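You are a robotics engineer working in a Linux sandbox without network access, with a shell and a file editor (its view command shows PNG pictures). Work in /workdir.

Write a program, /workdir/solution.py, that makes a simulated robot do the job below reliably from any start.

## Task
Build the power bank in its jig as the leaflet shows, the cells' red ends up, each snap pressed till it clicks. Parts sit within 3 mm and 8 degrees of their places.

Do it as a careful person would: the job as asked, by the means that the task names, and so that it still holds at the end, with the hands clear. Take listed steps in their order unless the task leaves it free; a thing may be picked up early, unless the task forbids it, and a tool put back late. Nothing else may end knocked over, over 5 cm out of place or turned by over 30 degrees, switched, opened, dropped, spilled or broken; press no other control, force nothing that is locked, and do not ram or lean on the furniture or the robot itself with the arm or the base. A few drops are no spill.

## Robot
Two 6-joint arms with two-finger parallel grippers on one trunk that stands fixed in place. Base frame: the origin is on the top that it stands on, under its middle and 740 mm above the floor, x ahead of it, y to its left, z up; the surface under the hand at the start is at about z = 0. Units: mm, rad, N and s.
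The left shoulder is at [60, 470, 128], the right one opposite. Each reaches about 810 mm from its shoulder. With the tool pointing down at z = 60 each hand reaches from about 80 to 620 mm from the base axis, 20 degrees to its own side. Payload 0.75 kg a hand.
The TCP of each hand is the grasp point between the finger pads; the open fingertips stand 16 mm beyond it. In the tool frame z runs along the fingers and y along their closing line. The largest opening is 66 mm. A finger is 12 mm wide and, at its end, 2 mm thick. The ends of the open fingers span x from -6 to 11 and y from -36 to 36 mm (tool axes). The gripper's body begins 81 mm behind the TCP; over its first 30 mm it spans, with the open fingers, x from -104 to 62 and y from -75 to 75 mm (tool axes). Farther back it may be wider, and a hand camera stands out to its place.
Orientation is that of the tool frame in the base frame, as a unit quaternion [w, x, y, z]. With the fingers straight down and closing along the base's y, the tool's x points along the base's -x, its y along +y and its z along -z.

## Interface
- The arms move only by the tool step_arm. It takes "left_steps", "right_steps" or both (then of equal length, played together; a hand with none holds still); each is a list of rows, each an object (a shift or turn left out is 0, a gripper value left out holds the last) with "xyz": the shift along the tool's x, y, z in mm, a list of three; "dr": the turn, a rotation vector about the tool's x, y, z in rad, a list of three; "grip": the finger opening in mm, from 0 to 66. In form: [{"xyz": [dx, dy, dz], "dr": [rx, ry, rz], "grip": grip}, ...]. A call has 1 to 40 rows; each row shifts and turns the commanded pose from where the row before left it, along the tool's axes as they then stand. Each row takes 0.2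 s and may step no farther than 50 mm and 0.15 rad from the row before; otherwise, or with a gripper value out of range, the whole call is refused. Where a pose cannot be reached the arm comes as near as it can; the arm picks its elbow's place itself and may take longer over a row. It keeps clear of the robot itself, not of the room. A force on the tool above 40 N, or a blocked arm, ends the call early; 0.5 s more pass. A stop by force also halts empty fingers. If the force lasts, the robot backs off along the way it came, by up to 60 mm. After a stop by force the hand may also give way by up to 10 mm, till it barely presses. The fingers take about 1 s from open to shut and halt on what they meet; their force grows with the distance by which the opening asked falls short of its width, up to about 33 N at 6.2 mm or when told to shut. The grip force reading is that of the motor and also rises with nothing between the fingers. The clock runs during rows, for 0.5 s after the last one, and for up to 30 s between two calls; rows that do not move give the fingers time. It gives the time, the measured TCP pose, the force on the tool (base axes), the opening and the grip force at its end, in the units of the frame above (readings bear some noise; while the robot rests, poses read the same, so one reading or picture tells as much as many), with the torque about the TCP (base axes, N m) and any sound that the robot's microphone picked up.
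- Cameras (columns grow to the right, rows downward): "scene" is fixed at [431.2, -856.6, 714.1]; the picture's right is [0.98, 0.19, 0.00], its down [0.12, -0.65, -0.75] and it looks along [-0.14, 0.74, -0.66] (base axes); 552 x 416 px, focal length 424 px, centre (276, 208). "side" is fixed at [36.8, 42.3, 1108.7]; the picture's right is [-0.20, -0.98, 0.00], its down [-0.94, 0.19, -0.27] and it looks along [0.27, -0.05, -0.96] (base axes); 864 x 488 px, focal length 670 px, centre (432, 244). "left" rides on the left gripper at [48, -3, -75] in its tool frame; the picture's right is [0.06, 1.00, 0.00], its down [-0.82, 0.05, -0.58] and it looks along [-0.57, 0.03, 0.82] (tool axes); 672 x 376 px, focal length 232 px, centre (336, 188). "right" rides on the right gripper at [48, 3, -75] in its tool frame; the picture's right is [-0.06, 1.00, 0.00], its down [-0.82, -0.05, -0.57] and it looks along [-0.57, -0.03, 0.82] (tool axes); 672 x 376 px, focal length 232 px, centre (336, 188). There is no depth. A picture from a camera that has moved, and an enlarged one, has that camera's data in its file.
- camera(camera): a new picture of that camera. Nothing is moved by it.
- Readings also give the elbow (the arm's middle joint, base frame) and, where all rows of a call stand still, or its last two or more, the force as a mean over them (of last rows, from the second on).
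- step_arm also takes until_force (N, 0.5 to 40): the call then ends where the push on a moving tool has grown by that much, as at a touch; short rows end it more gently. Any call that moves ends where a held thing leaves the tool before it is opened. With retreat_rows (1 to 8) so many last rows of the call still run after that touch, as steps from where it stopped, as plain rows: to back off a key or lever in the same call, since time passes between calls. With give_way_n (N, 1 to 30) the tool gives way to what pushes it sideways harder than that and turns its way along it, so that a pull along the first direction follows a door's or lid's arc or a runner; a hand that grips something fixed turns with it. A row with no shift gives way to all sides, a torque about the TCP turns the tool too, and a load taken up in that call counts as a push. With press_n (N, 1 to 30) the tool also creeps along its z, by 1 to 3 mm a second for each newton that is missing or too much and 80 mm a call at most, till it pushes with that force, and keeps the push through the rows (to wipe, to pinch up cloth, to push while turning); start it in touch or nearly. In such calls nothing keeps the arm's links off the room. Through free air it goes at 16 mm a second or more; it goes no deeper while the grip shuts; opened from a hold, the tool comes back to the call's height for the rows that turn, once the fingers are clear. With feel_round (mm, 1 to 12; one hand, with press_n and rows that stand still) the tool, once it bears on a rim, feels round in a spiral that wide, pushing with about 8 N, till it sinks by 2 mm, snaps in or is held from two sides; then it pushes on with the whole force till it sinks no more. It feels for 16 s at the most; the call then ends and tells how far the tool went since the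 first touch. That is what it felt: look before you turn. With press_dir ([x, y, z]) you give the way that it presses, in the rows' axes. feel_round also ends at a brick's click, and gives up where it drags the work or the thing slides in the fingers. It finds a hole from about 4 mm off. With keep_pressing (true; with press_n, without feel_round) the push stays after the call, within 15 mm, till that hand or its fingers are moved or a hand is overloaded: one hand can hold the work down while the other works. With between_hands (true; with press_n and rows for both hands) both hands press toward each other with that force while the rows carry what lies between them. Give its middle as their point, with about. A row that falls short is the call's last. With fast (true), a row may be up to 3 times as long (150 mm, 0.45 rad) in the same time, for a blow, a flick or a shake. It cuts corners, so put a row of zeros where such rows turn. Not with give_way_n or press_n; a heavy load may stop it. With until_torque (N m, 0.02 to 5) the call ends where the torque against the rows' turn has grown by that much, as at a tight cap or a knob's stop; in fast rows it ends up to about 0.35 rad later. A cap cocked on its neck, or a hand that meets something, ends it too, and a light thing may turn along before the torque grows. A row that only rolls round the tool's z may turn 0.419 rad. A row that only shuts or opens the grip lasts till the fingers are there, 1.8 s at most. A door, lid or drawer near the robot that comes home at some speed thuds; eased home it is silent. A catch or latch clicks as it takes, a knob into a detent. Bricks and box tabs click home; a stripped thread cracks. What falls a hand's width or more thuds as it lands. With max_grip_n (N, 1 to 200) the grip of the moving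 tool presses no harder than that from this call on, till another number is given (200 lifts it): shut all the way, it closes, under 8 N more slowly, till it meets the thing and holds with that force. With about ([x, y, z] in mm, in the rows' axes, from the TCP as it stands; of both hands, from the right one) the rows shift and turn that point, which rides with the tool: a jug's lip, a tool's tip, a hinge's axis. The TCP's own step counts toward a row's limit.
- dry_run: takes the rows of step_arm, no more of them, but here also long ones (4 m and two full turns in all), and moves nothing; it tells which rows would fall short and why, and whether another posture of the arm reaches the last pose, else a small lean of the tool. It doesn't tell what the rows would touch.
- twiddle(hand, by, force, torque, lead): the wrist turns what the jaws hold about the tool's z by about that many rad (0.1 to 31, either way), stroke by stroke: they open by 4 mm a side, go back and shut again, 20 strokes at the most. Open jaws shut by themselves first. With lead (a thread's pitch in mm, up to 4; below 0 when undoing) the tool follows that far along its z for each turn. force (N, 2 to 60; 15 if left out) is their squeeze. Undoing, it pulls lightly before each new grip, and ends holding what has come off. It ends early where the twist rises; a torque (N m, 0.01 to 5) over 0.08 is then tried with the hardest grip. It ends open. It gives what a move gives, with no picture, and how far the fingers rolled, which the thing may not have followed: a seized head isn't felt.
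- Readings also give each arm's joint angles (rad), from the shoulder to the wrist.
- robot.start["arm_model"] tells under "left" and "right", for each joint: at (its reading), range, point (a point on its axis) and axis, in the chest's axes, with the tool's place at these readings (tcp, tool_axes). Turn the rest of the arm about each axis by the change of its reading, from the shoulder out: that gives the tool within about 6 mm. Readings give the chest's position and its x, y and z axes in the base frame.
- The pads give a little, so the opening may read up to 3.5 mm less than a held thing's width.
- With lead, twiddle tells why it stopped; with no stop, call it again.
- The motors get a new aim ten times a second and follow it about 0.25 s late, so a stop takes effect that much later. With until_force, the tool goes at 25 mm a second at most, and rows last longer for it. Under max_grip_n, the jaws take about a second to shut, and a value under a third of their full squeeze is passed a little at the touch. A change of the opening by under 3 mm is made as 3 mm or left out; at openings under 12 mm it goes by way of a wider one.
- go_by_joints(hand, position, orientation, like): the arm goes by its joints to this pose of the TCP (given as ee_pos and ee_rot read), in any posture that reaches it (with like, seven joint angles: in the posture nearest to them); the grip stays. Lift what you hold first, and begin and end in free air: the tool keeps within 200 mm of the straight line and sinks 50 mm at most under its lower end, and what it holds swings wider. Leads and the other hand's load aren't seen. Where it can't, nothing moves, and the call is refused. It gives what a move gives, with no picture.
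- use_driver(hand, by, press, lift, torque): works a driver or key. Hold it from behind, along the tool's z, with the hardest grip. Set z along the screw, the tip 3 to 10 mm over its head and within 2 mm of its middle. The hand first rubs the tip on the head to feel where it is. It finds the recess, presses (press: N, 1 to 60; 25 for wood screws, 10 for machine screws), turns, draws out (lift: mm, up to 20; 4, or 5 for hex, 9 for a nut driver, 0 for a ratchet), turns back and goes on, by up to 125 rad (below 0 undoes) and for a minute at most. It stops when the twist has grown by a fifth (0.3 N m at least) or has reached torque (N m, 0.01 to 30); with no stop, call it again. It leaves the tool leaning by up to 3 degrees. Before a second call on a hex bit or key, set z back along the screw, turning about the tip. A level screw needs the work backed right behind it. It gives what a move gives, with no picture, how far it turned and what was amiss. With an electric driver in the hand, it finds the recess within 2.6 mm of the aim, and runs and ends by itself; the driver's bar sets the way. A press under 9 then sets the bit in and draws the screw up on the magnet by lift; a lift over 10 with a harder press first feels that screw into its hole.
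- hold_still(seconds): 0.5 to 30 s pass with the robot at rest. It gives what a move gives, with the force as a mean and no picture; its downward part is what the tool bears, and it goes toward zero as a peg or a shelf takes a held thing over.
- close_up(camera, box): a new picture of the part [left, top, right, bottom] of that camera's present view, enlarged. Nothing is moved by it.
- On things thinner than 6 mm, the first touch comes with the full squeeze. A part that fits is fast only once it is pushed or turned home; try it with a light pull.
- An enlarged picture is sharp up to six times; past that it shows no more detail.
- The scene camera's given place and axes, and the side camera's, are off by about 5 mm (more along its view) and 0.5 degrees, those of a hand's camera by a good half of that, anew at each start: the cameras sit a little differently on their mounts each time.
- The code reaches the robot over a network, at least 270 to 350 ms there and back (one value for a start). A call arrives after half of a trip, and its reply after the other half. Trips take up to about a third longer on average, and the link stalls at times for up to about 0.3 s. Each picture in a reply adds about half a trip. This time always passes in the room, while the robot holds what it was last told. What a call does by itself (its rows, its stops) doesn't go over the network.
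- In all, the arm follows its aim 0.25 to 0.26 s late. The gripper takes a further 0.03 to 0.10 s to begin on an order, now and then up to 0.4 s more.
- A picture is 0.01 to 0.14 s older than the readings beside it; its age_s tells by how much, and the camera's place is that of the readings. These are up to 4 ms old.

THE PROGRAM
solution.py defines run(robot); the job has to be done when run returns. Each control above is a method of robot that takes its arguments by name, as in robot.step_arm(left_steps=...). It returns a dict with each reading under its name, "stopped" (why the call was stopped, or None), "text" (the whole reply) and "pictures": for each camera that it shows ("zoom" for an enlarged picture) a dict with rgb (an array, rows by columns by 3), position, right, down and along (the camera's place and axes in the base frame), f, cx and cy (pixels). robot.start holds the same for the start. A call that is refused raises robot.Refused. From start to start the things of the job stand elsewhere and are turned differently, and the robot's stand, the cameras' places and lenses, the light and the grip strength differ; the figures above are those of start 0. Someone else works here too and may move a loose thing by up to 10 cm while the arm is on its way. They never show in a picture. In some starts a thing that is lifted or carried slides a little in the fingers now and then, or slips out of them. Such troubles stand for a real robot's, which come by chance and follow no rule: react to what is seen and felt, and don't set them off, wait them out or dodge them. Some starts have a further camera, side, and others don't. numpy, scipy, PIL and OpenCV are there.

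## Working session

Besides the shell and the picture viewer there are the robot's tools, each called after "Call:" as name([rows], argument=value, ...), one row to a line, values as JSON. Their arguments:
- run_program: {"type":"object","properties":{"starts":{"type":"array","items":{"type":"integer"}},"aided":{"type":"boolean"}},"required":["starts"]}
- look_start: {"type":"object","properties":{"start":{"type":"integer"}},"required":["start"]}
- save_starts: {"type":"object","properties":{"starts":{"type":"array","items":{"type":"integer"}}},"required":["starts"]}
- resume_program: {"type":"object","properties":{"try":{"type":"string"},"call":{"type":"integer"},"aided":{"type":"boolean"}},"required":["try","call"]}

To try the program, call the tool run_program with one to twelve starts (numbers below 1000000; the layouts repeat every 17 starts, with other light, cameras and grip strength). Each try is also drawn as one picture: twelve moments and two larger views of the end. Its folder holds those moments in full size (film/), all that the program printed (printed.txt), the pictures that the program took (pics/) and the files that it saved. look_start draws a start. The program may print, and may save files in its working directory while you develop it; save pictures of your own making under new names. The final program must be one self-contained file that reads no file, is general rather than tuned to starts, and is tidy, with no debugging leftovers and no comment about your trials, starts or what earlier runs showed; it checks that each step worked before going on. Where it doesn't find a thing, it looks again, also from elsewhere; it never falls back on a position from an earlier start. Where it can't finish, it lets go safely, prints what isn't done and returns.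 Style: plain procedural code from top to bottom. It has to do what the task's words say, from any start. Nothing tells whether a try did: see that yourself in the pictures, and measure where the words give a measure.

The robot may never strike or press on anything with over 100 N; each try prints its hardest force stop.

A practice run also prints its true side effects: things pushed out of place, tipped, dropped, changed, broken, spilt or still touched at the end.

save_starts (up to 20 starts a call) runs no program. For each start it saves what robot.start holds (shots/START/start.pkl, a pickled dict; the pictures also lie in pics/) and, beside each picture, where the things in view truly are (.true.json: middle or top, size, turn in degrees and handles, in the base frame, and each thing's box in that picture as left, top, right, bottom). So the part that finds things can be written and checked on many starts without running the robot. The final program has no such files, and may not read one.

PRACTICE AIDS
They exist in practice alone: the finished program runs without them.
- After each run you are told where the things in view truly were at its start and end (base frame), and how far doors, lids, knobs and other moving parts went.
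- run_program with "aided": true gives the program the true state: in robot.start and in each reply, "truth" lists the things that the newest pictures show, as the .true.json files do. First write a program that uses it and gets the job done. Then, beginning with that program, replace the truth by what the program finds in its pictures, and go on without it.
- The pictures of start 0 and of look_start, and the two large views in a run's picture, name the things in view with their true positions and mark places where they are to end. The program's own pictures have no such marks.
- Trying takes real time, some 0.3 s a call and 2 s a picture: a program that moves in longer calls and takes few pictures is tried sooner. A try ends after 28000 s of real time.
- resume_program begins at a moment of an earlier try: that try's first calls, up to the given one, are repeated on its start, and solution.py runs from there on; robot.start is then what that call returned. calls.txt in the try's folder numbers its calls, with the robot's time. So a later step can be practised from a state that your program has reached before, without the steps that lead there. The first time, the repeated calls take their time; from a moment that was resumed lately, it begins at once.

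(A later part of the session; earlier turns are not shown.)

```bash
cd /workdir && cat src/58_survey.py src/60_space.py src/65_plan.py
```

```text
# ---------------------------------------------------------------- getting to know the table

NEEDED = {SLEEVE: 1, UPPER: 1, PLATE: 1, CELL: 8, LOWER: 1, CAP: 1, CIRCUIT: 1, DISPLAY: 1, EMITTER: 1, KNOB: 1}
SMALL = (DISPLAY, EMITTER, KNOB)


def swing_to(arm, joints):
    """A plain swing, for moves high above the table."""
    follow(arm, joint_path(arm, arm.joints, joints))


def sweep(arm, move, turns):
    """Pictures of the table on a ring round the arm's base."""
    side, views = np.sign(arm.points[1, 1]), []
    for heading in turns:
        target = arm.points[1] * [1, 1, 0] + turn(Z * side * heading * DEG) @ X * 430
        move(arm, joints_for(arm, viewpoint(arm, target, 430, 12 * DEG, 0, side * 90 * DEG)))
        views.append(look(arm))
    move(arm, arm.rest)
    return views


def calibrate(scene, arm):
    """Looks at the jig from several sides to learn the errors of an arm's readings."""
    views = []
    for distance, *angles in ((360, 20, 0, 0), (290, 30, 35, 0), (290, 30, -35, 0), (290, 22, 0, 90), (290, 12, 0, 165),
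                              (290, 22, 0, -90), (420, 45, 0, 0)):
        joints = joints_for(arm, viewpoint(arm, scene.jig.pose[:3, 3], distance, *np.radians(angles)))
        if joints is None:
            continue
        swing_to(arm, joints)
        views.append(look(arm))
        result = fit_jig(views[-1], scene.jig.pose, 25)
        if result.score < 0.4:
            result = max([result] + spot_jig(views[-1:]), key=lambda found: found.score)
        if result.score > 0.33:
            note_jig(scene, result)
            adjust(scene)
    swing_to(arm, arm.rest)
    if sum(view.jig is not None for view in views) < 3:
        raise Setback("the %s hand's camera does not make out the jig" % arm.name)
    return views


def missing(scene, model):
    return NEEDED[model] - sum(item.shape is model for item in scene.loose + scene.built)


def add_part(scene, views, item):
    if item.shape is SLEEVE:
        item.pose = read_lettering(views, item)
    scene.loose.append(item)


def look_over(scene, place, distance, swings):
    """Pictures of a place from several sides, taken by the nearer arm if it can."""
    views, things = [], obstacles(scene)
    arms = sorted(scene.arms, key=lambda arm: norm(arm.points[1] - place))
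    for swing in swings:
        for scale, arm, lean in itertools.product((1, 1.3, 1.7), arms, (25, 12, 0, 38, -15, 50)):
            joints = joints_for(arm, viewpoint(arm, place, scale * distance, lean * DEG, swing * DEG))
            if joints is not None and headroom(arm, joints, things) > 20:
                travel(scene, arm, joints)
                views.append(look(arm))
                break
    return views


def survey(scene):
    """Calibrates the arms and finds the jig, the furniture and the parts."""
    swing_to(scene.arms[1], scene.arms[1].rest)
    views = []
    for arm in scene.arms:
        own = sweep(arm, swing_to, range(-100, 9, 18))
        fit_mount(arm, own)
        views += own
    found = spot_jig(views)
    if not found or found[0].score < 0.3:
        raise Setback("the jig is not to be seen")
    scene.jig.pose = flat(*found[0].pose[:2, 3], 0, yaw_of(found[0].pose))
    note_jig(scene, found[0])
    adjust(scene)
    for arm in scene.arms:
        views += calibrate(scene, arm)
    views = [place_view(view) for view in views]
    scene.table = table_outline(views)
    for model in (LEAFLET, CARTON, RACK, TRAY):
        item = find_fixture(views, model, scene)
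        scene.fixtures += [item] if item else []
        if item and model is TRAY:
            views += look_over(scene, item.pose[:3, 3], 270, (-25, 25))
    for model, wanted in NEEDED.items():
        rotations = ON_SIDE[:1] if model is SLEEVE else UPRIGHT + ON_SIDE[:1] if model is CELL else UPRIGHT
        rests = [raised(resting(model, rotation), 10 if model in SMALL + (PLATE,) else 0) for rotation in rotations]
        for item in sightings(scene, views, model, rests, wanted)[:wanted]:
            if item.score > 0.33:
                add_part(scene, views, item)


# ---------------------------------------------------------------- looking for parts that are not where they were

def review(scene, views, place):
    """Forgets the loose parts round a place that new pictures do not bear out."""
    for item in [item for item in scene.loose if norm((middle_of(item) - place)[:2]) < 150]:
        others = neighbours(item, obstacles(scene))
        clear = [view for view in views if share_shown(view, item, others) > 0.8]
        if clear and examine(clear, item, others, 7, [0]).score < 0.22:
            note("gone", item.shape.name, middle_of(item))
            scene.loose.remove(item)


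def pick_out(scene, views, model, heights, guesses):
    """Adds a missing part to the scene if the pictures show it in any rest, and closer ones agree."""
    rests = [raised(resting(model, rotation), height) for height in heights for rotation in FALLEN_RESTS[model]]
    for item in sightings(scene, views, model, rests, 1, guesses, lean=6)[:3]:
        note("candidate", model.name, item.score, middle_of(item), round(tilt_of(item.pose) / DEG), view=views[0] if item.score > 0.27 else None, items=[item])
        if item.score > 0.27:
            close = look_over(scene, middle_of(item), 190, (-30, 30))
            floor = min(heights, key=lambda height: abs(corners_of(item)[:, 2].min() - height))
            rests = [raised(resting(model, rotation), floor) for rotation in FALLEN_RESTS[model]]
            for best in sightings(scene, close, model, rests, 1, [item.pose, *guesses], lean=10, enough=1)[:1] if close else []:
                note("closer", model.name, best.score, middle_of(best), round(tilt_of(best.pose) / DEG), view=close[0], items=[best])
                if best.score > 0.4:
                    add_part(scene, close, best)
                    return


def search(scene, model, place, heights=(), guesses=()):
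    """Looks for a missing part round a place, then farther and farther away; heights are those of the work's top."""
    table = np.float32(scene.table)
    spots = [np.array([x, y, 10.0]) for x in range(-90, 600, 165) for y in range(-525, 526, 210)
             if cv2.pointPolygonTest(table, (x, y), True) > -40 and math.hypot(x - 60, abs(y) - 470) > 130]
    for spot in [np.r_[place[:2], 10.0]] + sorted(spots, key=lambda spot: norm(spot - place)):
        if missing(scene, model) <= 0:
            return
        views = look_over(scene, spot, 330, (-20, 20))
        if views:
            review(scene, views, spot)
            on_work = norm((spot - scene.jig.pose[:3, 3])[:2]) < 180
            for lost in [model] + [other for other in NEEDED if other is not model and missing(scene, other) > 0]:
                own = lost is model
                pick_out(scene, views, lost, [3] + list(heights if own and on_work else ()), guesses if own else ())

# ---------------------------------------------------------------- keeping clear of things

def surface(points, spacing):
    """Points spread over the surface of the convex hull of the given ones."""
    points, found = np.asarray(points, float), []
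    for a, b, c in points[ConvexHull(points).simplices]:
        count = math.ceil(2 * max(norm(b - a), norm(c - a), norm(c - b)) / spacing)
        found += [a + (b - a) * i / count + (c - a) * j / count for i in range(count + 1) for j in range(count + 1 - i)]
    found = np.array(found)
    return np.vstack([points, found[np.unique(np.floor(found / spacing), axis=0, return_index=True)[1]]])


def box_surface(low, high, spacing):
    return surface([(x, y, z) for x in (low[0], high[0]) for y in (low[1], high[1]) for z in (low[2], high[2])], spacing)


FINGER_POINTS = np.vstack([surface(WEDGE, 3)[surface(WEDGE, 3)[:, 2] > -4], surface(WEDGE, 9), surface(KNUCKLE, 12), surface(SLIDE, 14)])
BODY_POINTS = np.vstack([box_surface((-32, -75, -104), (32, 75, -81), 16), box_surface((30, -24, -110), (70, 24, -62), 16),
                         box_surface((-112, -27, -170), (-45, 27, -92), 16), box_surface((-45, -45, -215), (45, 45, -104), 26)])
LINK_RADIUS = 48
TALLEST_LOOSE = 66


def clearance(points, things, most=30.0):
    """The least distance from the points to the things, if it is under the given one."""
    low, high = points.min(0), points.max(0)
    for item in things:
        corners = corners_of(item)
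        if (corners.min(0) - high).max() > most or (low - corners.max(0)).max() > most:
            continue
        local = apply(inverse(item.pose), points)
        local = local[np.maximum(item.shape.low - local, local - item.shape.high).max(1) < most]
        for piece in item.shape.solids if len(local) else []:
            if np.ptp(piece.points[:, 2]) > 0.2:
                most = min(most, (local @ piece.planes[:, :3].T + piece.planes[:, 3]).max(1).min())
    return most


def hand_points(tool, opening):
    finger = FINGER_POINTS + Y * opening / 2
    return apply(tool, np.vstack([finger, finger * [1, -1, 1], BODY_POINTS]))


def link_clearance(arm, joints, things):
    points = chain(arm, joints + arm.offsets)[2]
    forearm = np.linspace(points[2], points[4], 12)
    tall = [item for item in things if corners_of(item)[:, 2].max() > 100 and item.shape is not ARM_BASE]
    return min(clearance(forearm, tall, LINK_RADIUS + 30), forearm[:, 2].min() - TALLEST_LOOSE / 2) - LINK_RADIUS


def carried_points(arm, joints):
    """Points on the hand and on what it holds."""
    tool = tool_at(arm, joints)
    points = hand_points(tool, arm.opening)
    return points if arm.held is None else np.vstack([points, apply(tool @ arm.in_hand, outline_points(arm.held.shape))])


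def outline_points(model):
    return model.samples[::max(1, len(model.samples) // 150), :3]


def obstacles(scene, but=None):
    held = [arm.held for arm in scene.arms]
    return [item for item in scene.fixtures + scene.built + scene.loose if item is not but and item not in held]


def headroom(arm, joints, things):
    """How far the arm and its load are from the things, and from any loose thing that may have been moved."""
    points = carried_points(arm, joints)
    return min(clearance(points, things), points[:, 2].min() - TALLEST_LOOSE, link_clearance(arm, joints, things))


def ascent(arm, joints, things):
    """A way up into free air, straight as far as the arm's range lets it be."""
    path = [joints]
    while len(path) < 11 and headroom(arm, path[-1], things) < 24:
        higher = joints_for(arm, raised(tool_at(arm, path[-1]), 18), path[-1])
        path.append(path[-1] - np.eye(6)[1] * 0.035 if higher is None or higher[2] < 0.45 else higher)
    return path


def travel(scene, arm, goal):
    """Takes the arm to the given joint readings through free air."""
    for other in scene.arms:
        if other is not arm and abs(other.joints - other.rest).max() > 0.2 and goal is not arm.rest:
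            travel(scene, other, other.rest)
    things = obstacles(scene)
    up, down = ascent(arm, arm.joints, things), ascent(arm, goal, things)[::-1]
    ends = np.array([up[-1], down[0]])
    drawn_in = np.c_[ends[:, 0], np.tile([-0.2, 1.5, 0, 1.5], (2, 1)), ends[:, 5]]
    enough = min(18, headroom(arm, ends[0], things) - 2, headroom(arm, ends[1], things) - 2)
    routes = []
    for stops in ([], [ends.mean(0) - np.eye(6)[1] * 0.12], list(ends - np.eye(6)[1] * 0.15), list(drawn_in)):
        stops = [ends[0]] + stops + [ends[1]]
        path = [joints for a, b in zip(stops, stops[1:]) for joints in joint_path(arm, a, b)]
        routes.append((min(headroom(arm, joints, things) for joints in path), path))
        if routes[-1][0] >= enough:
            break
    room, path = max(routes, key=lambda route: route[0])
    if room < min(enough, 3):
        raise Setback("no clear way for the %s arm" % arm.name)
    follow(arm, up[1:] + path + down[1:])

# ---------------------------------------------------------------- grasps, and the ways in which parts rest

STANDOFF = 70  # how far back along the fingers the hand looks at a part before it takes it
HALF_TIP = 4.85
TILTS = np.arange(-5, 6) * 11.25 * DEG
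HALF_TURN = turn(Z * math.pi)


def pinches(middle, size, depth, margin, offsets=(0,), axes=np.eye(3), faces=range(4), flips=(np.eye(3),), cost=0.0):
    """Grasps across the y of a box, from its top (face 0) and round it.

    The fingertips go so deep into the box, but stay a margin away from the faces that it may rest on.
    """
    holds = []
    for face in faces:
        across, tall = size[::-2] if face % 2 else size[::2]
        for x, tilt, flip in itertools.product([x for x in offsets if abs(x) < max(across / 2 - 10, 1)], TILTS, flips):
            rotation, side = turn(Y * tilt) @ DOWN @ flip, -np.sign(tilt)
            tip = np.array([x - 5 * math.sin(tilt), 0, max(tall / 2 - depth, margin - tall / 2) + HALF_TIP * abs(math.sin(tilt))])
            if abs(tilt) > 30 * DEG:
                tip[0] -= side * max(side * tip[0] + HALF_TIP * math.cos(tilt) + margin - across / 2, 0)
            pose = frame(middle, axes @ turn(Y * face * math.pi / 2)) @ frame(tip - rotation @ TIP, rotation)
            holds.append(Record(pose=pose, width=size[1], cost=cost + abs(x) / 15))
    return holds


def wall_pinch(side, top, tilt, flip):
    """A pinch on a narrow wall of the sleeve, at one of its open ends."""
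    rotation = (np.eye(3) if top else turn(X * math.pi)) @ turn(X * tilt) @ turn(Z * math.pi / 2) @ DOWN @ flip
    tip = np.array([49.1 * side, 0, 84 if top else 0]) + 19 * rotation[:, 2] - Y * 9 * rotation[1, 2] / abs(rotation[2, 2])
    return Record(pose=frame(tip - rotation @ TIP, rotation), width=1.8, cost=3.0)


BOTH = (np.eye(3), HALF_TURN)
ACROSS_X, ACROSS_Z = turn(Z * math.pi / 2), turn(X * math.pi / 2)
GRASPS = {
    LOWER: pinches(Z * 13, (90, 47, 26), 13, 2, (0, -22, 22)) + pinches(Z * 13, (90, 26, 47), 20, 2, (0,), ACROSS_Z, flips=BOTH, cost=3),
    CELL: pinches(Z * 32.5, (18.1, 18.1, 65), 13, 2, (0, -18, 18)) + pinches(Z * 32.5, (18.1, 18.1, 65), 11.5, 6.6, (0, -18, 18), cost=2),
    UPPER: pinches(Z * 7.5, (90, 47, 15), 12.5, 2, (0, -22, 22)) + pinches(Z * 7.5, (90, 15, 47), 20, 2, (0,), ACROSS_Z, flips=BOTH, cost=3),
    PLATE: pinches(Z * 1.5, (88, 44, 3), 9, -2, faces=(0, 2)) + pinches(Z * 1.5, (88, 44, 3), 9, 0.2, faces=(0, 2), cost=3),
    CIRCUIT: pinches((-19, 0, 8.5), (13.8, 25, 12.6), 12, 2.3, faces=(0,), flips=BOTH),
    EMITTER: pinches(Z * 5.5, (12, 12, 11), 9, 2.8),
    DISPLAY: pinches(Z * 5.5, (24, 16, 11), 12, 2.8, flips=BOTH) + pinches(Z * 5.5, (16, 24, 11), 12, 2.8, (0,), ACROSS_X, flips=BOTH),
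    SLEEVE: pinches(Z * 42, (100, 57, 84), 22, 2, (0, -20, 20), flips=BOTH)
            + [wall_pinch(*choice) for choice in itertools.product(SIDES, (True, False), TILTS[[0, 1, 2, -3, -2, -1]], BOTH)],
    CAP: pinches(Z * 6.75, (100, 57, 13.5), 8.5, 2, (0, -22, 22), flips=BOTH),
    KNOB: pinches(Z * 3.5, (13, 13, 7), 9, 2.3),
}
FINGERTIP_HOLDS = pinches(Z * 0, (40, 0, 0), 0, 0, faces=(0,))[2:-2]

UPRIGHT, UPSIDE_DOWN = [np.eye(3)], [turn(X * math.pi)]
ON_SIDE, ON_END = ([turn(axis * side * math.pi / 2) for side in (-1, 1)] for axis in (X, Y))
STEADY_RESTS = {LOWER: UPRIGHT + UPSIDE_DOWN + ON_SIDE[:1] + ON_END[:1], UPPER: UPRIGHT + ON_END[:1], PLATE: UPRIGHT,
                CIRCUIT: UPRIGHT, CAP: UPRIGHT, **{model: UPRIGHT + UPSIDE_DOWN + ON_SIDE[:1] for model in (CELL, EMITTER, KNOB)},
                **{model: UPRIGHT + UPSIDE_DOWN + ON_SIDE + ON_END for model in (DISPLAY, SLEEVE)}}
FALLEN_RESTS = {**STEADY_RESTS, **{model: UPRIGHT + UPSIDE_DOWN for model in (PLATE, CIRCUIT, CAP)},
                **{model: UPRIGHT + ON_SIDE[:1] + ON_END[:1] for model in (LOWER, SLEEVE)},
                UPPER: UPRIGHT + UPSIDE_DOWN + ON_SIDE[:1] + ON_END[:1], KNOB: UPRIGHT + ON_SIDE[:1],
                CELL: ON_SIDE[:1] + UPRIGHT + UPSIDE_DOWN}


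# ---------------------------------------------------------------- choosing arms, grasps and stops on the way

MOVE_COST = 12


def equivalents(model, pose):
    """The poses in which a part looks as it does in this one."""
    count = min(model.repeats, 24)
    if model.repeats == ROUND and abs(pose[2, 2]) < 0.99:
        pose = pose @ flat(0, 0, 0, math.atan2(pose[2, 1], pose[2, 0]))
    return [pose @ flat(0, 0, 0, 2 * math.pi * k / count) for k in range(count)]


def backed(tool, distance):
    return tool @ frame(-Z * distance)


def make_site(poses, things, rise=25, drops=(0,), gaps=(9, 4.5), least=1.2, item=None, exact=False):
    """A place where a part lies or is to lie; a hand may let go of it from any of the drops, opening by any of the gaps."""
    near = [other for other in things if other is not item and norm(middle_of(other) - poses[0][:3, 3]) < 420 + other.shape.radius]
    return Record(item=item, poses=np.array(poses), things=near, rise=rise, drops=drops, gaps=gaps, least=least, exact=exact)


def strains(arm, holds, site):
    """A quick measure of how awkward each hold is in each pose (rows) of a site; infinite where it is out of the question."""
    tools = site.poses[:, None] @ np.array([hold.pose for hold in holds])
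    along, tips = tools[..., :3, 2], tools[..., 2, 3] + tools[..., 2, :3] @ TIP
    tips -= HALF_TIP * abs(tools[..., 2, 0]) + abs(tools[..., 2, 1]) * [hold.width / 2 for hold in holds]
    wrist = tools[..., :3, 3] - 200 * along - arm.points[1]
    stretch = norm([wrist, wrist + Z * site.rise, wrist - along * STANDOFF], axis=-1).max(0)
    outward, lean = unit(wrist * [1, 1, 0]), np.arccos(np.clip(-along[..., 2], -1, 1))
    cost = ((np.maximum(stretch - 520, 0) / 35) ** 2 + (2 * np.cross(outward, along)[..., 2]) ** 2 + (lean / (31 * DEG)) ** 2
            + 0.5 * (1 + (tools[..., :3, 0] * outward).sum(-1)) + [3 * MOVE_COST * site.exact * (hold.width < 5) for hold in holds])
    hopeless = (stretch > 594) | (lean > 60 * DEG) | (norm(wrist[..., :2], axis=-1) < 110) | (tips + site.drops[-1] < -0.5)
    return np.where(hopeless, np.inf, cost)


def stance(arm, hold, pose, site):
    """How an arm holds a part in a pose at a site, with a cost; None if it can't come and go there."""
    tool = pose @ hold.pose
    for drop in site.drops:
        lowest = hand_points(raised(tool, drop), hold.width)
        if lowest[:, 2].min() > -0.5 and clearance(lowest, site.things, 1) > min(0.4, site.least):
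            break
    else:
        return None
    tool = raised(tool, drop)
    joints = joints_for(arm, tool)
    if joints is None:
        return None
    away = [joints_for(arm, goal, joints) for goal in (backed(tool, STANDOFF), raised(tool, site.rise - drop))]
    if any(stop is None for stop in away) or min(link_clearance(arm, stop, site.things) for stop in away + [joints]) < 5:
        return None
    best = None
    for gap in site.gaps:
        opening = min(hold.width + 2 * gap, 66)
        points = [hand_points(backed(tool, distance), opening) for distance in (0, 12, 28, 48, STANDOFF)]
        body = points[0][-len(BODY_POINTS):]
        room = min(clearance(body, site.things, 16) - 4, body[:, 2].min() - 6, clearance(np.vstack(points), site.things, 12),
                   clearance(hand_points(raised(tool, site.rise / 2), hold.width), site.things, 12))
        cost = (9 / (max(room, 0) + 1) + 4 / max(gap, 2) + 2 * drop / (site.drops[-1] + 1) - 3 * min(room, 0)
                + 8 * max(abs(joints[5]) - 2.6, 0) + 8 * max(joints[4] - 1.9, 0))
        if room > site.least and (best is None or cost < best.cost):
            best = Record(arm=arm, hold=hold, site=site, pose=pose, joints=joints, opening=opening, drop=drop, cost=cost)
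    return best


def best_stance(arm, hold, site):
    """The cheapest stance over all poses that are alike at a site; None if there is none."""
    best, awkward = None, strains(arm, [hold], site)[:, 0]
    for k in np.argsort(awkward):
        if awkward[k] + 1 >= (best.cost if best else 80):
            break
        found = stance(arm, hold, site.poses[k], site)
        if found:
            found.cost += awkward[k]
            best = found if best is None or found.cost < best.cost else best
    return best


def free_spots(scene, model, things):
    """Bare places on the table to set a part down: one that suits each arm, and one that suits both."""
    spots = np.array([(x, y, 5.0) for x in range(40, 561, 20) for y in range(-460, 461, 20)])
    room = np.array([cv2.pointPolygonTest(np.float32(scene.table), spot[:2].tolist(), True) - 20 for spot in spots])
    for item in things:
        outline = cv2.convexHull(np.float32(corners_of(item)[:, :2] if item.shape is not MAST else MAST.solids[0].points[:, :2]))
        room = np.minimum(room, [-cv2.pointPolygonTest(outline, spot[:2].tolist(), True) for spot in spots])
    ease = np.minimum(room - model.radius, 60) / 12 - 100 * (room < model.radius + 10)
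    reaches = [norm((spots - arm.points[1])[:, :2], axis=1) for arm in scene.arms]
    scores = [ease - abs(reach - 380) / 40 for reach in reaches + [np.maximum(*reaches)]]
    return [spots[k] * [1, 1, 0] for k in sorted({score.argmax() for score in scores}) if ease[k] > 0]


def stopovers(scene, model, things):
    """Sites on the table at which a part can change hands or grasps."""
    sites = []
    for spot, rotation in itertools.product(free_spots(scene, model, things), STEADY_RESTS[model]):
        repeats = model.repeats if abs(rotation[2, 2]) > 0.9 else 1
        for yaw in np.arange(0, 360 / repeats, 30) * DEG:
            poses = equivalents(model, flat(*spot, yaw) @ resting(model, rotation))
            sites.append(make_site(poses, things, rise=30, gaps=(9,), least=4))
    return sites


def best_route(options, sources, stops, target, shunned):
    """The first move on the cheapest way from any source to the target, as (cost, stance to take, stance to put).

    options are pairs of an arm and its holds. A source without an item is the hand itself, holding by the first hold.
    Costs are guessed at first, and worked out only for the stances on what seems to be the cheapest way.
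    """
    sites, pairs = sources + stops + [target], [(arm, hold) for arm, holds in options for hold in holds]
    costs = np.array([np.concatenate([strains(arm, holds, site).min(0) for arm, holds in options]) + 2.5 for site in sites])
    extra = np.array([MOVE_COST + hold.cost + 4 * shunned.count(hold) for arm, hold in pairs])
    stances = {}
    if sources[0].item is None:
        costs[0], costs[0, 0], stances[0, 0] = np.inf, 0, None
    for _ in range(2500):
        to_go, levels = np.r_[np.full(len(sites) - 1, np.inf), 0], []
        for _ in range(4 if stops else 1):
            landing = (costs + to_go[:, None])[len(sources):]
            through = costs + landing.min(0) + extra
            levels.append((through.argmin(1), landing.argmin(0) + len(sources)))
            to_go = np.r_[through.min(1)[:-1], 0]
        here, route = to_go[:len(sources)].argmin(), []
        total = to_go[here]
        if total == np.inf:
            break
        for pair_at, site_after in levels[::-1]:
            if here < len(sites) - 1:
                route += [(here, pair_at[here]), (site_after[pair_at[here]], pair_at[here])]
                here = route[-1][0]
        unknown = next((key for key in route if key not in stances), None)
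        if unknown is None:
            return total, stances[route[0]], stances[route[1]]
        stances[unknown] = best_stance(*pairs[unknown[1]], sites[unknown[0]])
        costs[unknown] = stances[unknown].cost if stances[unknown] else np.inf
    return math.inf, None, None
```

```bash
cd /workdir && cat dev/dev.py dev/m1.py build.py dev/tr.py dev/calls.py
```

```text
# ---- dev harness
import sys,pickle,time,os,traceback,io; sys.path.insert(0,'/workdir/dev')
import base
np.set_printoptions(precision=1,suppress=True,linewidth=200)
DEV=Record(robot=None,out=open('notes.txt','w'),k=0,first=0)
def _fmt(a):
    if isinstance(a,(float,np.floating)): return '%.2f'%a
    if isinstance(a,np.ndarray) and a.shape==(6,): a=np.r_[a[:3],a[3:]/DEG]
    return str(a)
def note(*a,view=None,items=()):
    tag=''
    if view is not None:
        DEV.k+=1; tag=' #%d'%DEV.k; os.makedirs('v',exist_ok=True)
        v=Record(**{**vars(view),'rgb':view.rgb.astype(np.float32),'slopes':{}}); im=(255*(v.rgb/255)**.75).astype(np.uint8)
        for it in items:
            e=expected_edges(v,it,[o for o in items if o is not it],most=500)
            if e is None: continue
            sp=max(2.5,.6/pixel_size(v,it)); off,cl=match_edges(v,e,it.pose,sp)
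            for u,o,c in zip(project(v,apply(it.pose,e.points)),off,cl):
                cv2.circle(im,(int((u[0]-.5)*8),int((u[1]-.5)*8)),8,(0,255,255) if c>.2 and abs(o)<.6*sp else (255,0,255),-1,8,3)
        cv2.imwrite('v/%d.jpg'%DEV.k,im[...,::-1])
        pickle.dump(dict(jpg=cv2.imencode('.png',view.rgb)[1],pose=view.pose,f=view.f,centre=view.centre,tool=view.tool,opening=view.opening,items=[(getattr(i.shape,'name',None),i.pose) for i in items]),open('v/%d.pkl'%DEV.k,'wb'))
    print('%d'%(len(DEV.robot.log)-1+DEV.first),*[_fmt(x) for x in a],end=tag+'\n',file=DEV.out,flush=True)
_SHARED={n:v for n,v in list(globals().items()) if isinstance(v,Record) and hasattr(v,'solids')}
class _P(pickle.Pickler):
    def persistent_id(s,o):
        if o is DEV.robot: return ('robot',)
        if isinstance(o,Record):
            for n,v in _SHARED.items():
                if v is o: return ('shape',n)
    def reducer_override(s,o):
        return (_rec,(),vars(o)) if type(o) is Record else NotImplemented
def _rec(): return Record()
import types; _m=types.ModuleType('devrec'); _m._rec=_rec; _rec.__module__='devrec'; sys.modules['devrec']=_m
class _U(pickle.Unpickler):
    def persistent_load(s,p): return DEV.robot if p[0]=='robot' else _SHARED[p[1]]
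def checkpoint(scene,k):
    key='%.1f_%.1f_%.1f'%(*scene.arms[0].reply['left_ee_pos'][:1],*scene.arms[0].reply['right_ee_pos'][:2])
    last=[r for n,kw,r in DEV.robot.log if 'left_ee_pos' in r][-1]; n=len(DEV.robot.log)-1+DEV.first
    os.makedirs('/workdir/ck',exist_ok=True)
    _P(open('/workdir/ck/%s.pkl'%_key(last),'wb')).dump((scene,k,n)); note('=== checkpoint step',k,'call',n,'t',last['t'],'cpu',round(time.process_time()))
def _key(r): return '_'.join('%.2f'%x for x in r['left_joint angles'][:2]+r['right_joint angles'][:2]+[r['chest axes'][0][1]*0])+'_%d'%r['t']
def restore(robot):
    f='/workdir/ck/%s.pkl'%_key(robot.start)
    if robot.start['t']>1:
        if not os.path.exists(f):
            import glob; c=glob.glob(f.rsplit('_',1)[0]+'_*.pkl'); f=min(c,key=lambda g:abs(int(g.rsplit('_',1)[1][:-4])-robot.start['t']))
        scene,k,DEV.first=_U(open(f,'rb')).load()
        for o,d in [(scene,dict(shunned=[],busy=None,phantoms=[]))]+[(a,dict(hold=None,width=0.,span=66.,snaps=0)) for a in scene.arms]:
            for n,v in d.items(): vars(o).setdefault(n,v)
        return scene,k
def run(robot):
    DEV.robot=robot=base.Log(robot); t0=time.time()
    try: main(robot)
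    except Exception: traceback.print_exc(file=DEV.out); print(traceback.format_exc()[-300:])
    finally: robot.save(); DEV.out.flush(); print('wall',round(time.time()-t0),'cpu',round(time.process_time()))
def main(robot):
    got=restore(robot)
    if got: scene,first=got; scene.steps=[STEPS[k] for k in scene.todo] if hasattr(scene,'todo') else STEPS[first:]
    else:
        scene=make_scene(robot); survey(scene)
        note('found',[(i.shape.name[:5],round(float(i.score),2)) for i in scene.loose+scene.fixtures[4:]])
        for model in NEEDED: search(scene,model,scene.jig.pose[:3,3])
    try:
        while scene.steps:
            play(scene.arms[0],[{}]); scene.todo=[STEPS.index(s) for s in scene.steps]; steps=scene.steps; scene.steps=None; checkpoint(scene,17-len(steps)); scene.steps=steps
            do_step(scene)
        print('ALL DONE'); note('ALL DONE')
    except Setback as e: print('FAILED',e); note('FAILED',e)
    finish(scene)
import sys,glob
parts=[open(f).read() for f in sorted(glob.glob('/workdir/src/*.py'))]
if len(sys.argv)>1: parts+=[open('/workdir/dev/'+n+'.py').read() for n in sys.argv[1:]]
open('/workdir/solution.py','w').write('\n'.join(p.rstrip('\n')+'\n' for p in parts))
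import sys,pickle,glob,numpy as np
# tr.py run name first last : true track of things whose name contains `name`
d=glob.glob('/workdir/runs/%s*'%sys.argv[1])[0]; L=pickle.load(open(d+'/log.pkl','rb')); a,b=int(sys.argv[3]),int(sys.argv[4]); seen=set()
for i,(n,k,r) in enumerate(L):
    for t in r.get('truth') or []:
        if sys.argv[2] in t['name']:
            key=(t['name'],*(np.array(t['centre'])//3),t['tilt']//3)
            if key not in seen and a<=i<=b: print(i,t['name'],t['centre'],t['yaw'],t['tilt'])
            seen.add(key)
import sys,pickle,glob,numpy as np
d=glob.glob('/workdir/runs/%s*'%sys.argv[1])[0]; L=pickle.load(open(d+'/log.pkl','rb'))
for i in range(int(sys.argv[2]),int(sys.argv[3])+1):
    n,k,r=L[i]; h='left' if 'left_steps' in k or k.get('hand')=='left' else 'right'
    if h+'_ee_pos' in r and n!='close_up': print(i,n[:4],h[0],len(k.get(h+'_steps',[])),r['t'],r[h+'_ee_pos'],r[h+'_opening'],r[h+'_force'],(r['stopped'] or '')[:70],r.get('heard') or '')
```

```bash
cd /workdir && ls runs | tail -12; d=$(ls -d runs/021_start36*); grep -n "checkpoint\|SETBACK\|plan\|FAILED" $d/notes.txt | cut -c1-170 | sed -n 24,70p
```

```text
019_start20
020_start20
021_start34
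021_start35
021_start36
021_start38
021_start39
021_start41
021_start43
021_start47
021_start48
021_start49
147:286 plan cell left 21.64 seat [34] 8 45
159:300 === checkpoint step 8 call 300 t 587.90 cpu 46
160:300 plan cell right 26.01 seat [33, 56] 14 48
166:312 plan cell right 25.16 seat [56] 0 49
179:328 === checkpoint step 9 call 328 t 647.10 cpu 50
180:328 plan upper spacer left 16.80 seat [11, 11] 0 50
182:332 SETBACK the upper spacer is not where it was
185:344 plan upper spacer left 17.46 seat [11, 11] 0 53
191:354 plan upper spacer left 15.95 seat [11] 0 53
200:372 SETBACK the upper spacer slipped out of the hand
203:384 plan upper spacer right 20.46 seat [26, 23] 0 65
209:396 plan upper spacer right 15.64 seat [23] 0 66
223:418 SETBACK the upper spacer is not to be seen in its seat
226:428 plan upper spacer left 44.84 [160.  11.  45.] [38, 56] 0 84
232:442 plan upper spacer left 40.00 [160.  11.  45.] [57] 0 85
237:452 plan upper spacer right 22.48 seat [34, 56] 0 85
243:463 plan upper spacer right 19.98 seat [56] 0 86
257:484 SETBACK the upper spacer does not go home
260:496 plan upper spacer left 19.13 seat [11, 11] 0 91
266:510 plan upper spacer left 15.16 seat [12] 0 92
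280:535 SETBACK the upper spacer is not to be seen in its seat
283:546 SETBACK no way to move the upper spacer
286:556 SETBACK no way to move the upper spacer
289:566 SETBACK no way to move the upper spacer
292:576 SETBACK no way to move the upper spacer
295:586 SETBACK no way to move the upper spacer
298:596 SETBACK no way to move the upper spacer
301:606 SETBACK no way to move the upper spacer
304:616 SETBACK no way to move the upper spacer
307:626 SETBACK no way to move the upper spacer
310:636 SETBACK no way to move the upper spacer
311:636 FAILED no way to move the upper spacer
```

```bash
cd /workdir && python3 dev/tr.py 021_start36 lower 0 1000 | head -30; python3 dev/tr.py 021_start36 upper 0 1000 | head -40
```

```text
0 lower cell spacer [483.0, -62.0, 13.0] -164.0 0
76 lower cell spacer [484.0, -62.0, 35.0] -164.0 0
78 lower cell spacer [316.0, 3.0, 62.0] -90.0 0
79 lower cell spacer [316.0, 2.0, 63.0] -90.0 0
81 lower cell spacer [315.0, 1.0, 45.0] -90.0 0
82 lower cell spacer [316.0, 2.0, 38.0] -90.0 0
85 lower cell spacer [316.0, 0.0, 35.0] -90.0 0
88 lower cell spacer [315.0, 2.0, 43.0] -90.0 1
89 lower cell spacer [316.0, 1.0, 39.0] -90.0 1
90 lower cell spacer [315.0, 0.0, 30.0] -90.0 0
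91 lower cell spacer [316.0, 1.0, 23.0] -90.0 0
186 lower cell spacer [316.0, -1.0, 23.0] -90.0 0
322 lower cell spacer [315.0, -2.0, 27.0] -90.0 6
323 lower cell spacer [316.0, -1.0, 26.0] -90.0 3
372 lower cell spacer [314.0, -1.0, 25.0] -90.0 6
373 lower cell spacer [312.0, -1.0, 30.0] -90.0 21
374 lower cell spacer [312.0, 0.0, 30.0] -90.0 21
375 lower cell spacer [312.0, 0.0, 30.0] -90.0 20
411 lower cell spacer [312.0, 0.0, 32.0] -90.0 25
412 lower cell spacer [311.0, 0.0, 32.0] -90.0 26
478 lower cell spacer [310.0, 0.0, 32.0] -90.0 27
479 lower cell spacer [309.0, 0.0, 35.0] -90.0 39
480 lower cell spacer [309.0, 0.0, 36.0] -90.0 43
482 lower cell spacer [309.0, 0.0, 36.0] -90.0 45
509 lower cell spacer [309.0, 0.0, 36.0] -90.0 48
0 upper cell spacer [385.0, 413.0, 11.0] 125.0 0
330 upper cell spacer [404.0, 460.0, 11.0] 124.0 0
331 upper cell spacer [407.0, 467.0, 11.0] 124.0 0
352 upper cell spacer [407.0, 468.0, 11.0] 124.0 0
353 upper cell spacer [408.0, 466.0, 32.0] 124.0 0
355 upper cell spacer [315.0, 0.0, 104.0] -90.0 1
356 upper cell spacer [362.0, -1.0, 103.0] -90.0 0
358 upper cell spacer [272.0, 0.0, 115.0] -90.0 0
360 upper cell spacer [316.0, 1.0, 114.0] -90.0 1
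362 upper cell spacer [316.0, 0.0, 99.0] -90.0 1
363 upper cell spacer [316.0, 0.0, 90.0] -90.0 0
365 upper cell spacer [314.0, 1.0, 87.0] -91.0 1
366 upper cell spacer [315.0, -2.0, 91.0] -90.0 0
369 upper cell spacer [316.0, -3.0, 94.0] -90.0 0
371 upper cell spacer [316.0, 0.0, 83.0] -90.0 1
372 upper cell spacer [306.0, 0.0, 79.0] -90.0 15
373 upper cell spacer [295.0, 0.0, 76.0] -89.0 13
375 upper cell spacer [295.0, 0.0, 76.0] -89.0 15
395 upper cell spacer [293.0, 1.0, 102.0] -89.0 16
397 upper cell spacer [316.0, 2.0, 113.0] -90.0 0
398 upper cell spacer [360.0, -1.0, 115.0] -90.0 0
400 upper cell spacer [271.0, -2.0, 115.0] -90.0 0
402 upper cell spacer [315.0, 3.0, 116.0] -90.0 0
404 upper cell spacer [315.0, -1.0, 96.0] -90.0 1
405 upper cell spacer [316.0, -1.0, 89.0] -90.0 0
408 upper cell spacer [315.0, 0.0, 89.0] -90.0 0
411 upper cell spacer [316.0, -2.0, 80.0] -90.0 1
412 upper cell spacer [316.0, 1.0, 77.0] -90.0 1
413 upper cell spacer [316.0, -1.0, 77.0] -90.0 0
415 upper cell spacer [320.0, -1.0, 73.0] -90.0 16
416 upper cell spacer [393.0, 1.0, 11.0] -94.0 161
440 upper cell spacer [393.0, 1.0, 11.0] -93.0 162
441 upper cell spacer [395.0, 0.0, 30.0] -93.0 162
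443 upper cell spacer [165.0, -3.0, 72.0] -83.0 87
445 upper cell spacer [164.0, 1.0, 51.0] 78.0 91
447 upper cell spacer [165.0, -1.0, 48.0] 7.0 90
448 upper cell spacer [165.0, 0.0, 45.0] 92.0 90
462 upper cell spacer [165.0, 1.0, 68.0] 124.0 90
467 upper cell spacer [358.0, 1.0, 112.0] 91.0 1
469 upper cell spacer [312.0, 0.0, 116.0] 91.0 1
```

```bash
cd /workdir && d=$(ls -d runs/021_start36*); sed -n 160,224p $d/notes.txt | cut -c1-150; python3 dev/calls.py 021_start36 312 328
```

```text
300 plan cell right 26.01 seat [33, 56] 14 48
304 sight cell 0.53 0.58 [-1.7  3.2 -1.8  0.1 -0.4  1.9] #73
304 flips [28.4  6.6]
307 sight cell 0.55 0.62 [ 0.1 -0.  -0.1  0.  -0.1 -0.1] #74
310 gripped 16.80 18.10 [ 0.5 -0.3  1.3]
312 held cell 0.79 132.01 [ 0.2 -1.2  0.4  0.7  0.3  1. ] #75
312 plan cell right 25.16 seat [56] 0 49
315 held cell 0.86 112.69 [ 0.  -0.1 -0.   0.1  0.   0. ] #76
315 base 0.98 58.52 [ 0.2 -0.2  0.3  0.2  0.3 -0.2] [ 0.1 -0.3  0.1  0.   0.  -0.2] #77
318 held cell 0.89 110.04 [ 0.1 -0.  -0.4  0.  -0.1  0. ] #78
318 base 0.98 117.08 [0.  0.3 0.3 0.2 0.1 0.2] [ 0.1 -0.2  0.3  0.  -0.  -0.2] #79
319 over [1.  0.2 3.9] [-6.5, -4.3, -0.7]
320 sunk [-0.3 -0.5 -6.2] [-4.0, -3.1, 0.8] None
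321 down [0.  0.1 0.9] [0.1, -0.9, 4.8]
322   press 8 [326.2 -42.8  11.3] [-1.5, 3.3, 15.6] None None
323 pressed [ 5.7 -7.5  1.6] 0
326 base 0.97 115.45 [-0.4  0.2 -0.1  0.   0.1  0.3] [ 0.2 -0.4  0.2 -0.1  0.  -0.4] #80
327 seated 0.92 [ 0.4  0.3  1.2  0.4 -0.3  0.4] #81
327 flips [66.3 23.3]
328 === checkpoint step 9 call 328 t 647.10 cpu 50
328 plan upper spacer left 16.80 seat [11, 11] 0 50
332 sight upper spacer 0.01 0.03 [ 7.8  5.5  0.8 -0.  -0.  -0.2] #82
332 SETBACK the upper spacer is not where it was
340 candidate upper spacer 0.86 [408.5 464.9  10.1] 1 #83
344 closer upper spacer 0.83 [408.7 464.9  10.6] 0 #84
344 plan upper spacer left 17.46 seat [11, 11] 0 53
347 sight upper spacer 0.74 0.83 [ 0.4  0.2 -0.2 -0.1 -0.1  0. ] #85
347 flips [103.1  38.1]
349 sight upper spacer 0.73 0.86 [-0.2 -0.1  0.   0.1 -0.1 -0.1] #86
352 gripped 46.30 47 [0.3 0.6 1.1]
354 held upper spacer 0.96 232.95 [ 0.1  0.   0.5  0.  -0.  -0. ] #87
354 plan upper spacer left 15.95 seat [11] 0 53
357 held upper spacer 0.97 224.49 [-1.  -0.  10.3 -0.1 -0.2  0.1] #88
359 held upper spacer 0.97 226.75 [-0.   0.   0.1 -0.  -0.  -0. ] #89
361 held upper spacer 0.96 225.07 [-0.1 -0.   0.1  0.1 -0.1  0. ] #90
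361 base 0.74 180.11 [-0.1  0.1  0.2  0.5  0.3 -0.1] [ 0.   0.   0.  -0.   0.  -0.3] #91
364 held upper spacer 0.97 230.71 [ 0. -0.  0.  0.  0.  0.] #92
364 base 0.74 180.63 [ 0.  -0.  -0.   0.  -0.1  0.2] [ 0.   0.   0.  -0.   0.  -0.2] #93
370 over [ 0.7 -0.2  6.1] [2.1, -3.3, 1.5]
371 sunk [ 0.1  0.8 -3.3] [-2.7, 4.5, 0.8] None
372 SETBACK the upper spacer slipped out of the hand
380 candidate upper spacer 0.84 [290.3  -2.9  76.1] 15 #94
384 closer upper spacer 0.85 [289.4  -2.5  76.1] 15 #95
384 plan upper spacer right 20.46 seat [26, 23] 0 65
387 sight upper spacer 0.78 0.89 [ 0.9 -0.5 -0.3  0.4  0.2  0.2] #96
387 flips [143.9  17.6]
390 sight upper spacer 0.75 0.86 [ 0.2 -0.6 -0.4  0.   0.   0. ] #97
394 gripped 46.30 47 [-1.1  0.4  1.4]
396 held upper spacer 0.94 249.33 [-0.8 -0.2 -0.4  0.9 -0.2 -0.6] #98
396 plan upper spacer right 15.64 seat [23] 0 66
399 held upper spacer 0.86 234.60 [ 0.  -0.  -0.1  0.3  0.1 -0. ] #99
401 held upper spacer 0.87 234.06 [-0.   0.   0.  -0.3 -0.   0.1] #100
403 held upper spacer 0.90 241.78 [-0.  -0.   0.   0.1 -0.  -0. ] #101
403 base 0.23 79.88 [-0.3 -2.  -0.4  0.1  0.4  0.1] [ 0.   0.1 -0.2  0.  -0.  -0.1] #102
406 held upper spacer 0.90 242.29 [ 0.  -0.   0.1  0.  -0.1 -0. ] #103
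406 base 0.23 85.75 [-0.1  0.2  0.3  0.1  0.1 -0. ] [ 0.  -0.  -0.2  0.  -0.   0. ] #104
410 over [ 0.8 -0.2  2.7] [3.2, 3.3, 1.2]
411 sunk [ 0.2 -1.  -5.4] [-4.2, -5.0, -1.4] None
412 down [0.8 2.  2.7] [2.8, 3.7, 10.4]
413   press 8 [311.6  -4.2  65.1] [-0.7, 2.4, 8.1] None None
414 pressed [1.1 0.2 3.1] 0
417 base 0.00 0.00 [ 0.2  0.4  0.1  0.  -0.1 -0.1] [0. 0. 0. 0. 0. 0.] #105
418 seated 0.10 [-0.8 -1.  -3.3 -0.7 -2.5 -3.8] #106
418 SETBACK the upper spacer is not to be seen in its seat
424 candidate upper spacer 0.47 [386.6  -4.   13.8] 179 #107
313 step r 32 624.4 [334.1, -37.4, 148.5] 16.8 [1.9, 2.5, 2.2]  
314 step r 3 625.9 [332.0, -36.2, 148.5] 16.8 [7.5, 4.9, -2.7]  
316 step r 7 628.9 [333.6, -39.6, 105.7] 16.8 [0.2, -0.8, 1.8]  
317 step r 4 630.5 [333.3, -38.4, 98.7] 16.8 [1.4, 0.3, 1.5]  
319 step r 8 633.9 [333.4, -38.0, 99.0] 16.8 [-6.5, -4.3, -0.7]  
320 step r 5 635.9 [333.1, -38.1, 88.6] 16.8 [-4.0, -3.1, 0.8]  
321 step r 8 638.4 [333.3, -38.8, 69.3] 16.8 [0.1, -0.9, 4.8]  
322 step r 3 640.0 [334.8, -44.5, 70.0] 16.8 [-1.5, 3.3, 15.6]  
323 step r 2 641.3 [334.9, -44.6, 71.1] 16.9 [-2.6, -2.3, -1.5]  
324 step r 2 642.8 [335.0, -44.4, 71.5] 23.0 [-4.0, -3.0, -0.8]  
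325 step r 5 644.6 [362.0, -68.6, 98.9] 23.0 [-2.2, -0.3, -5.2]  
328 step l 1 647.1 [257.4, 470.5, 247.8] 22.7 [1.2, 0.7, 0.4]  
```

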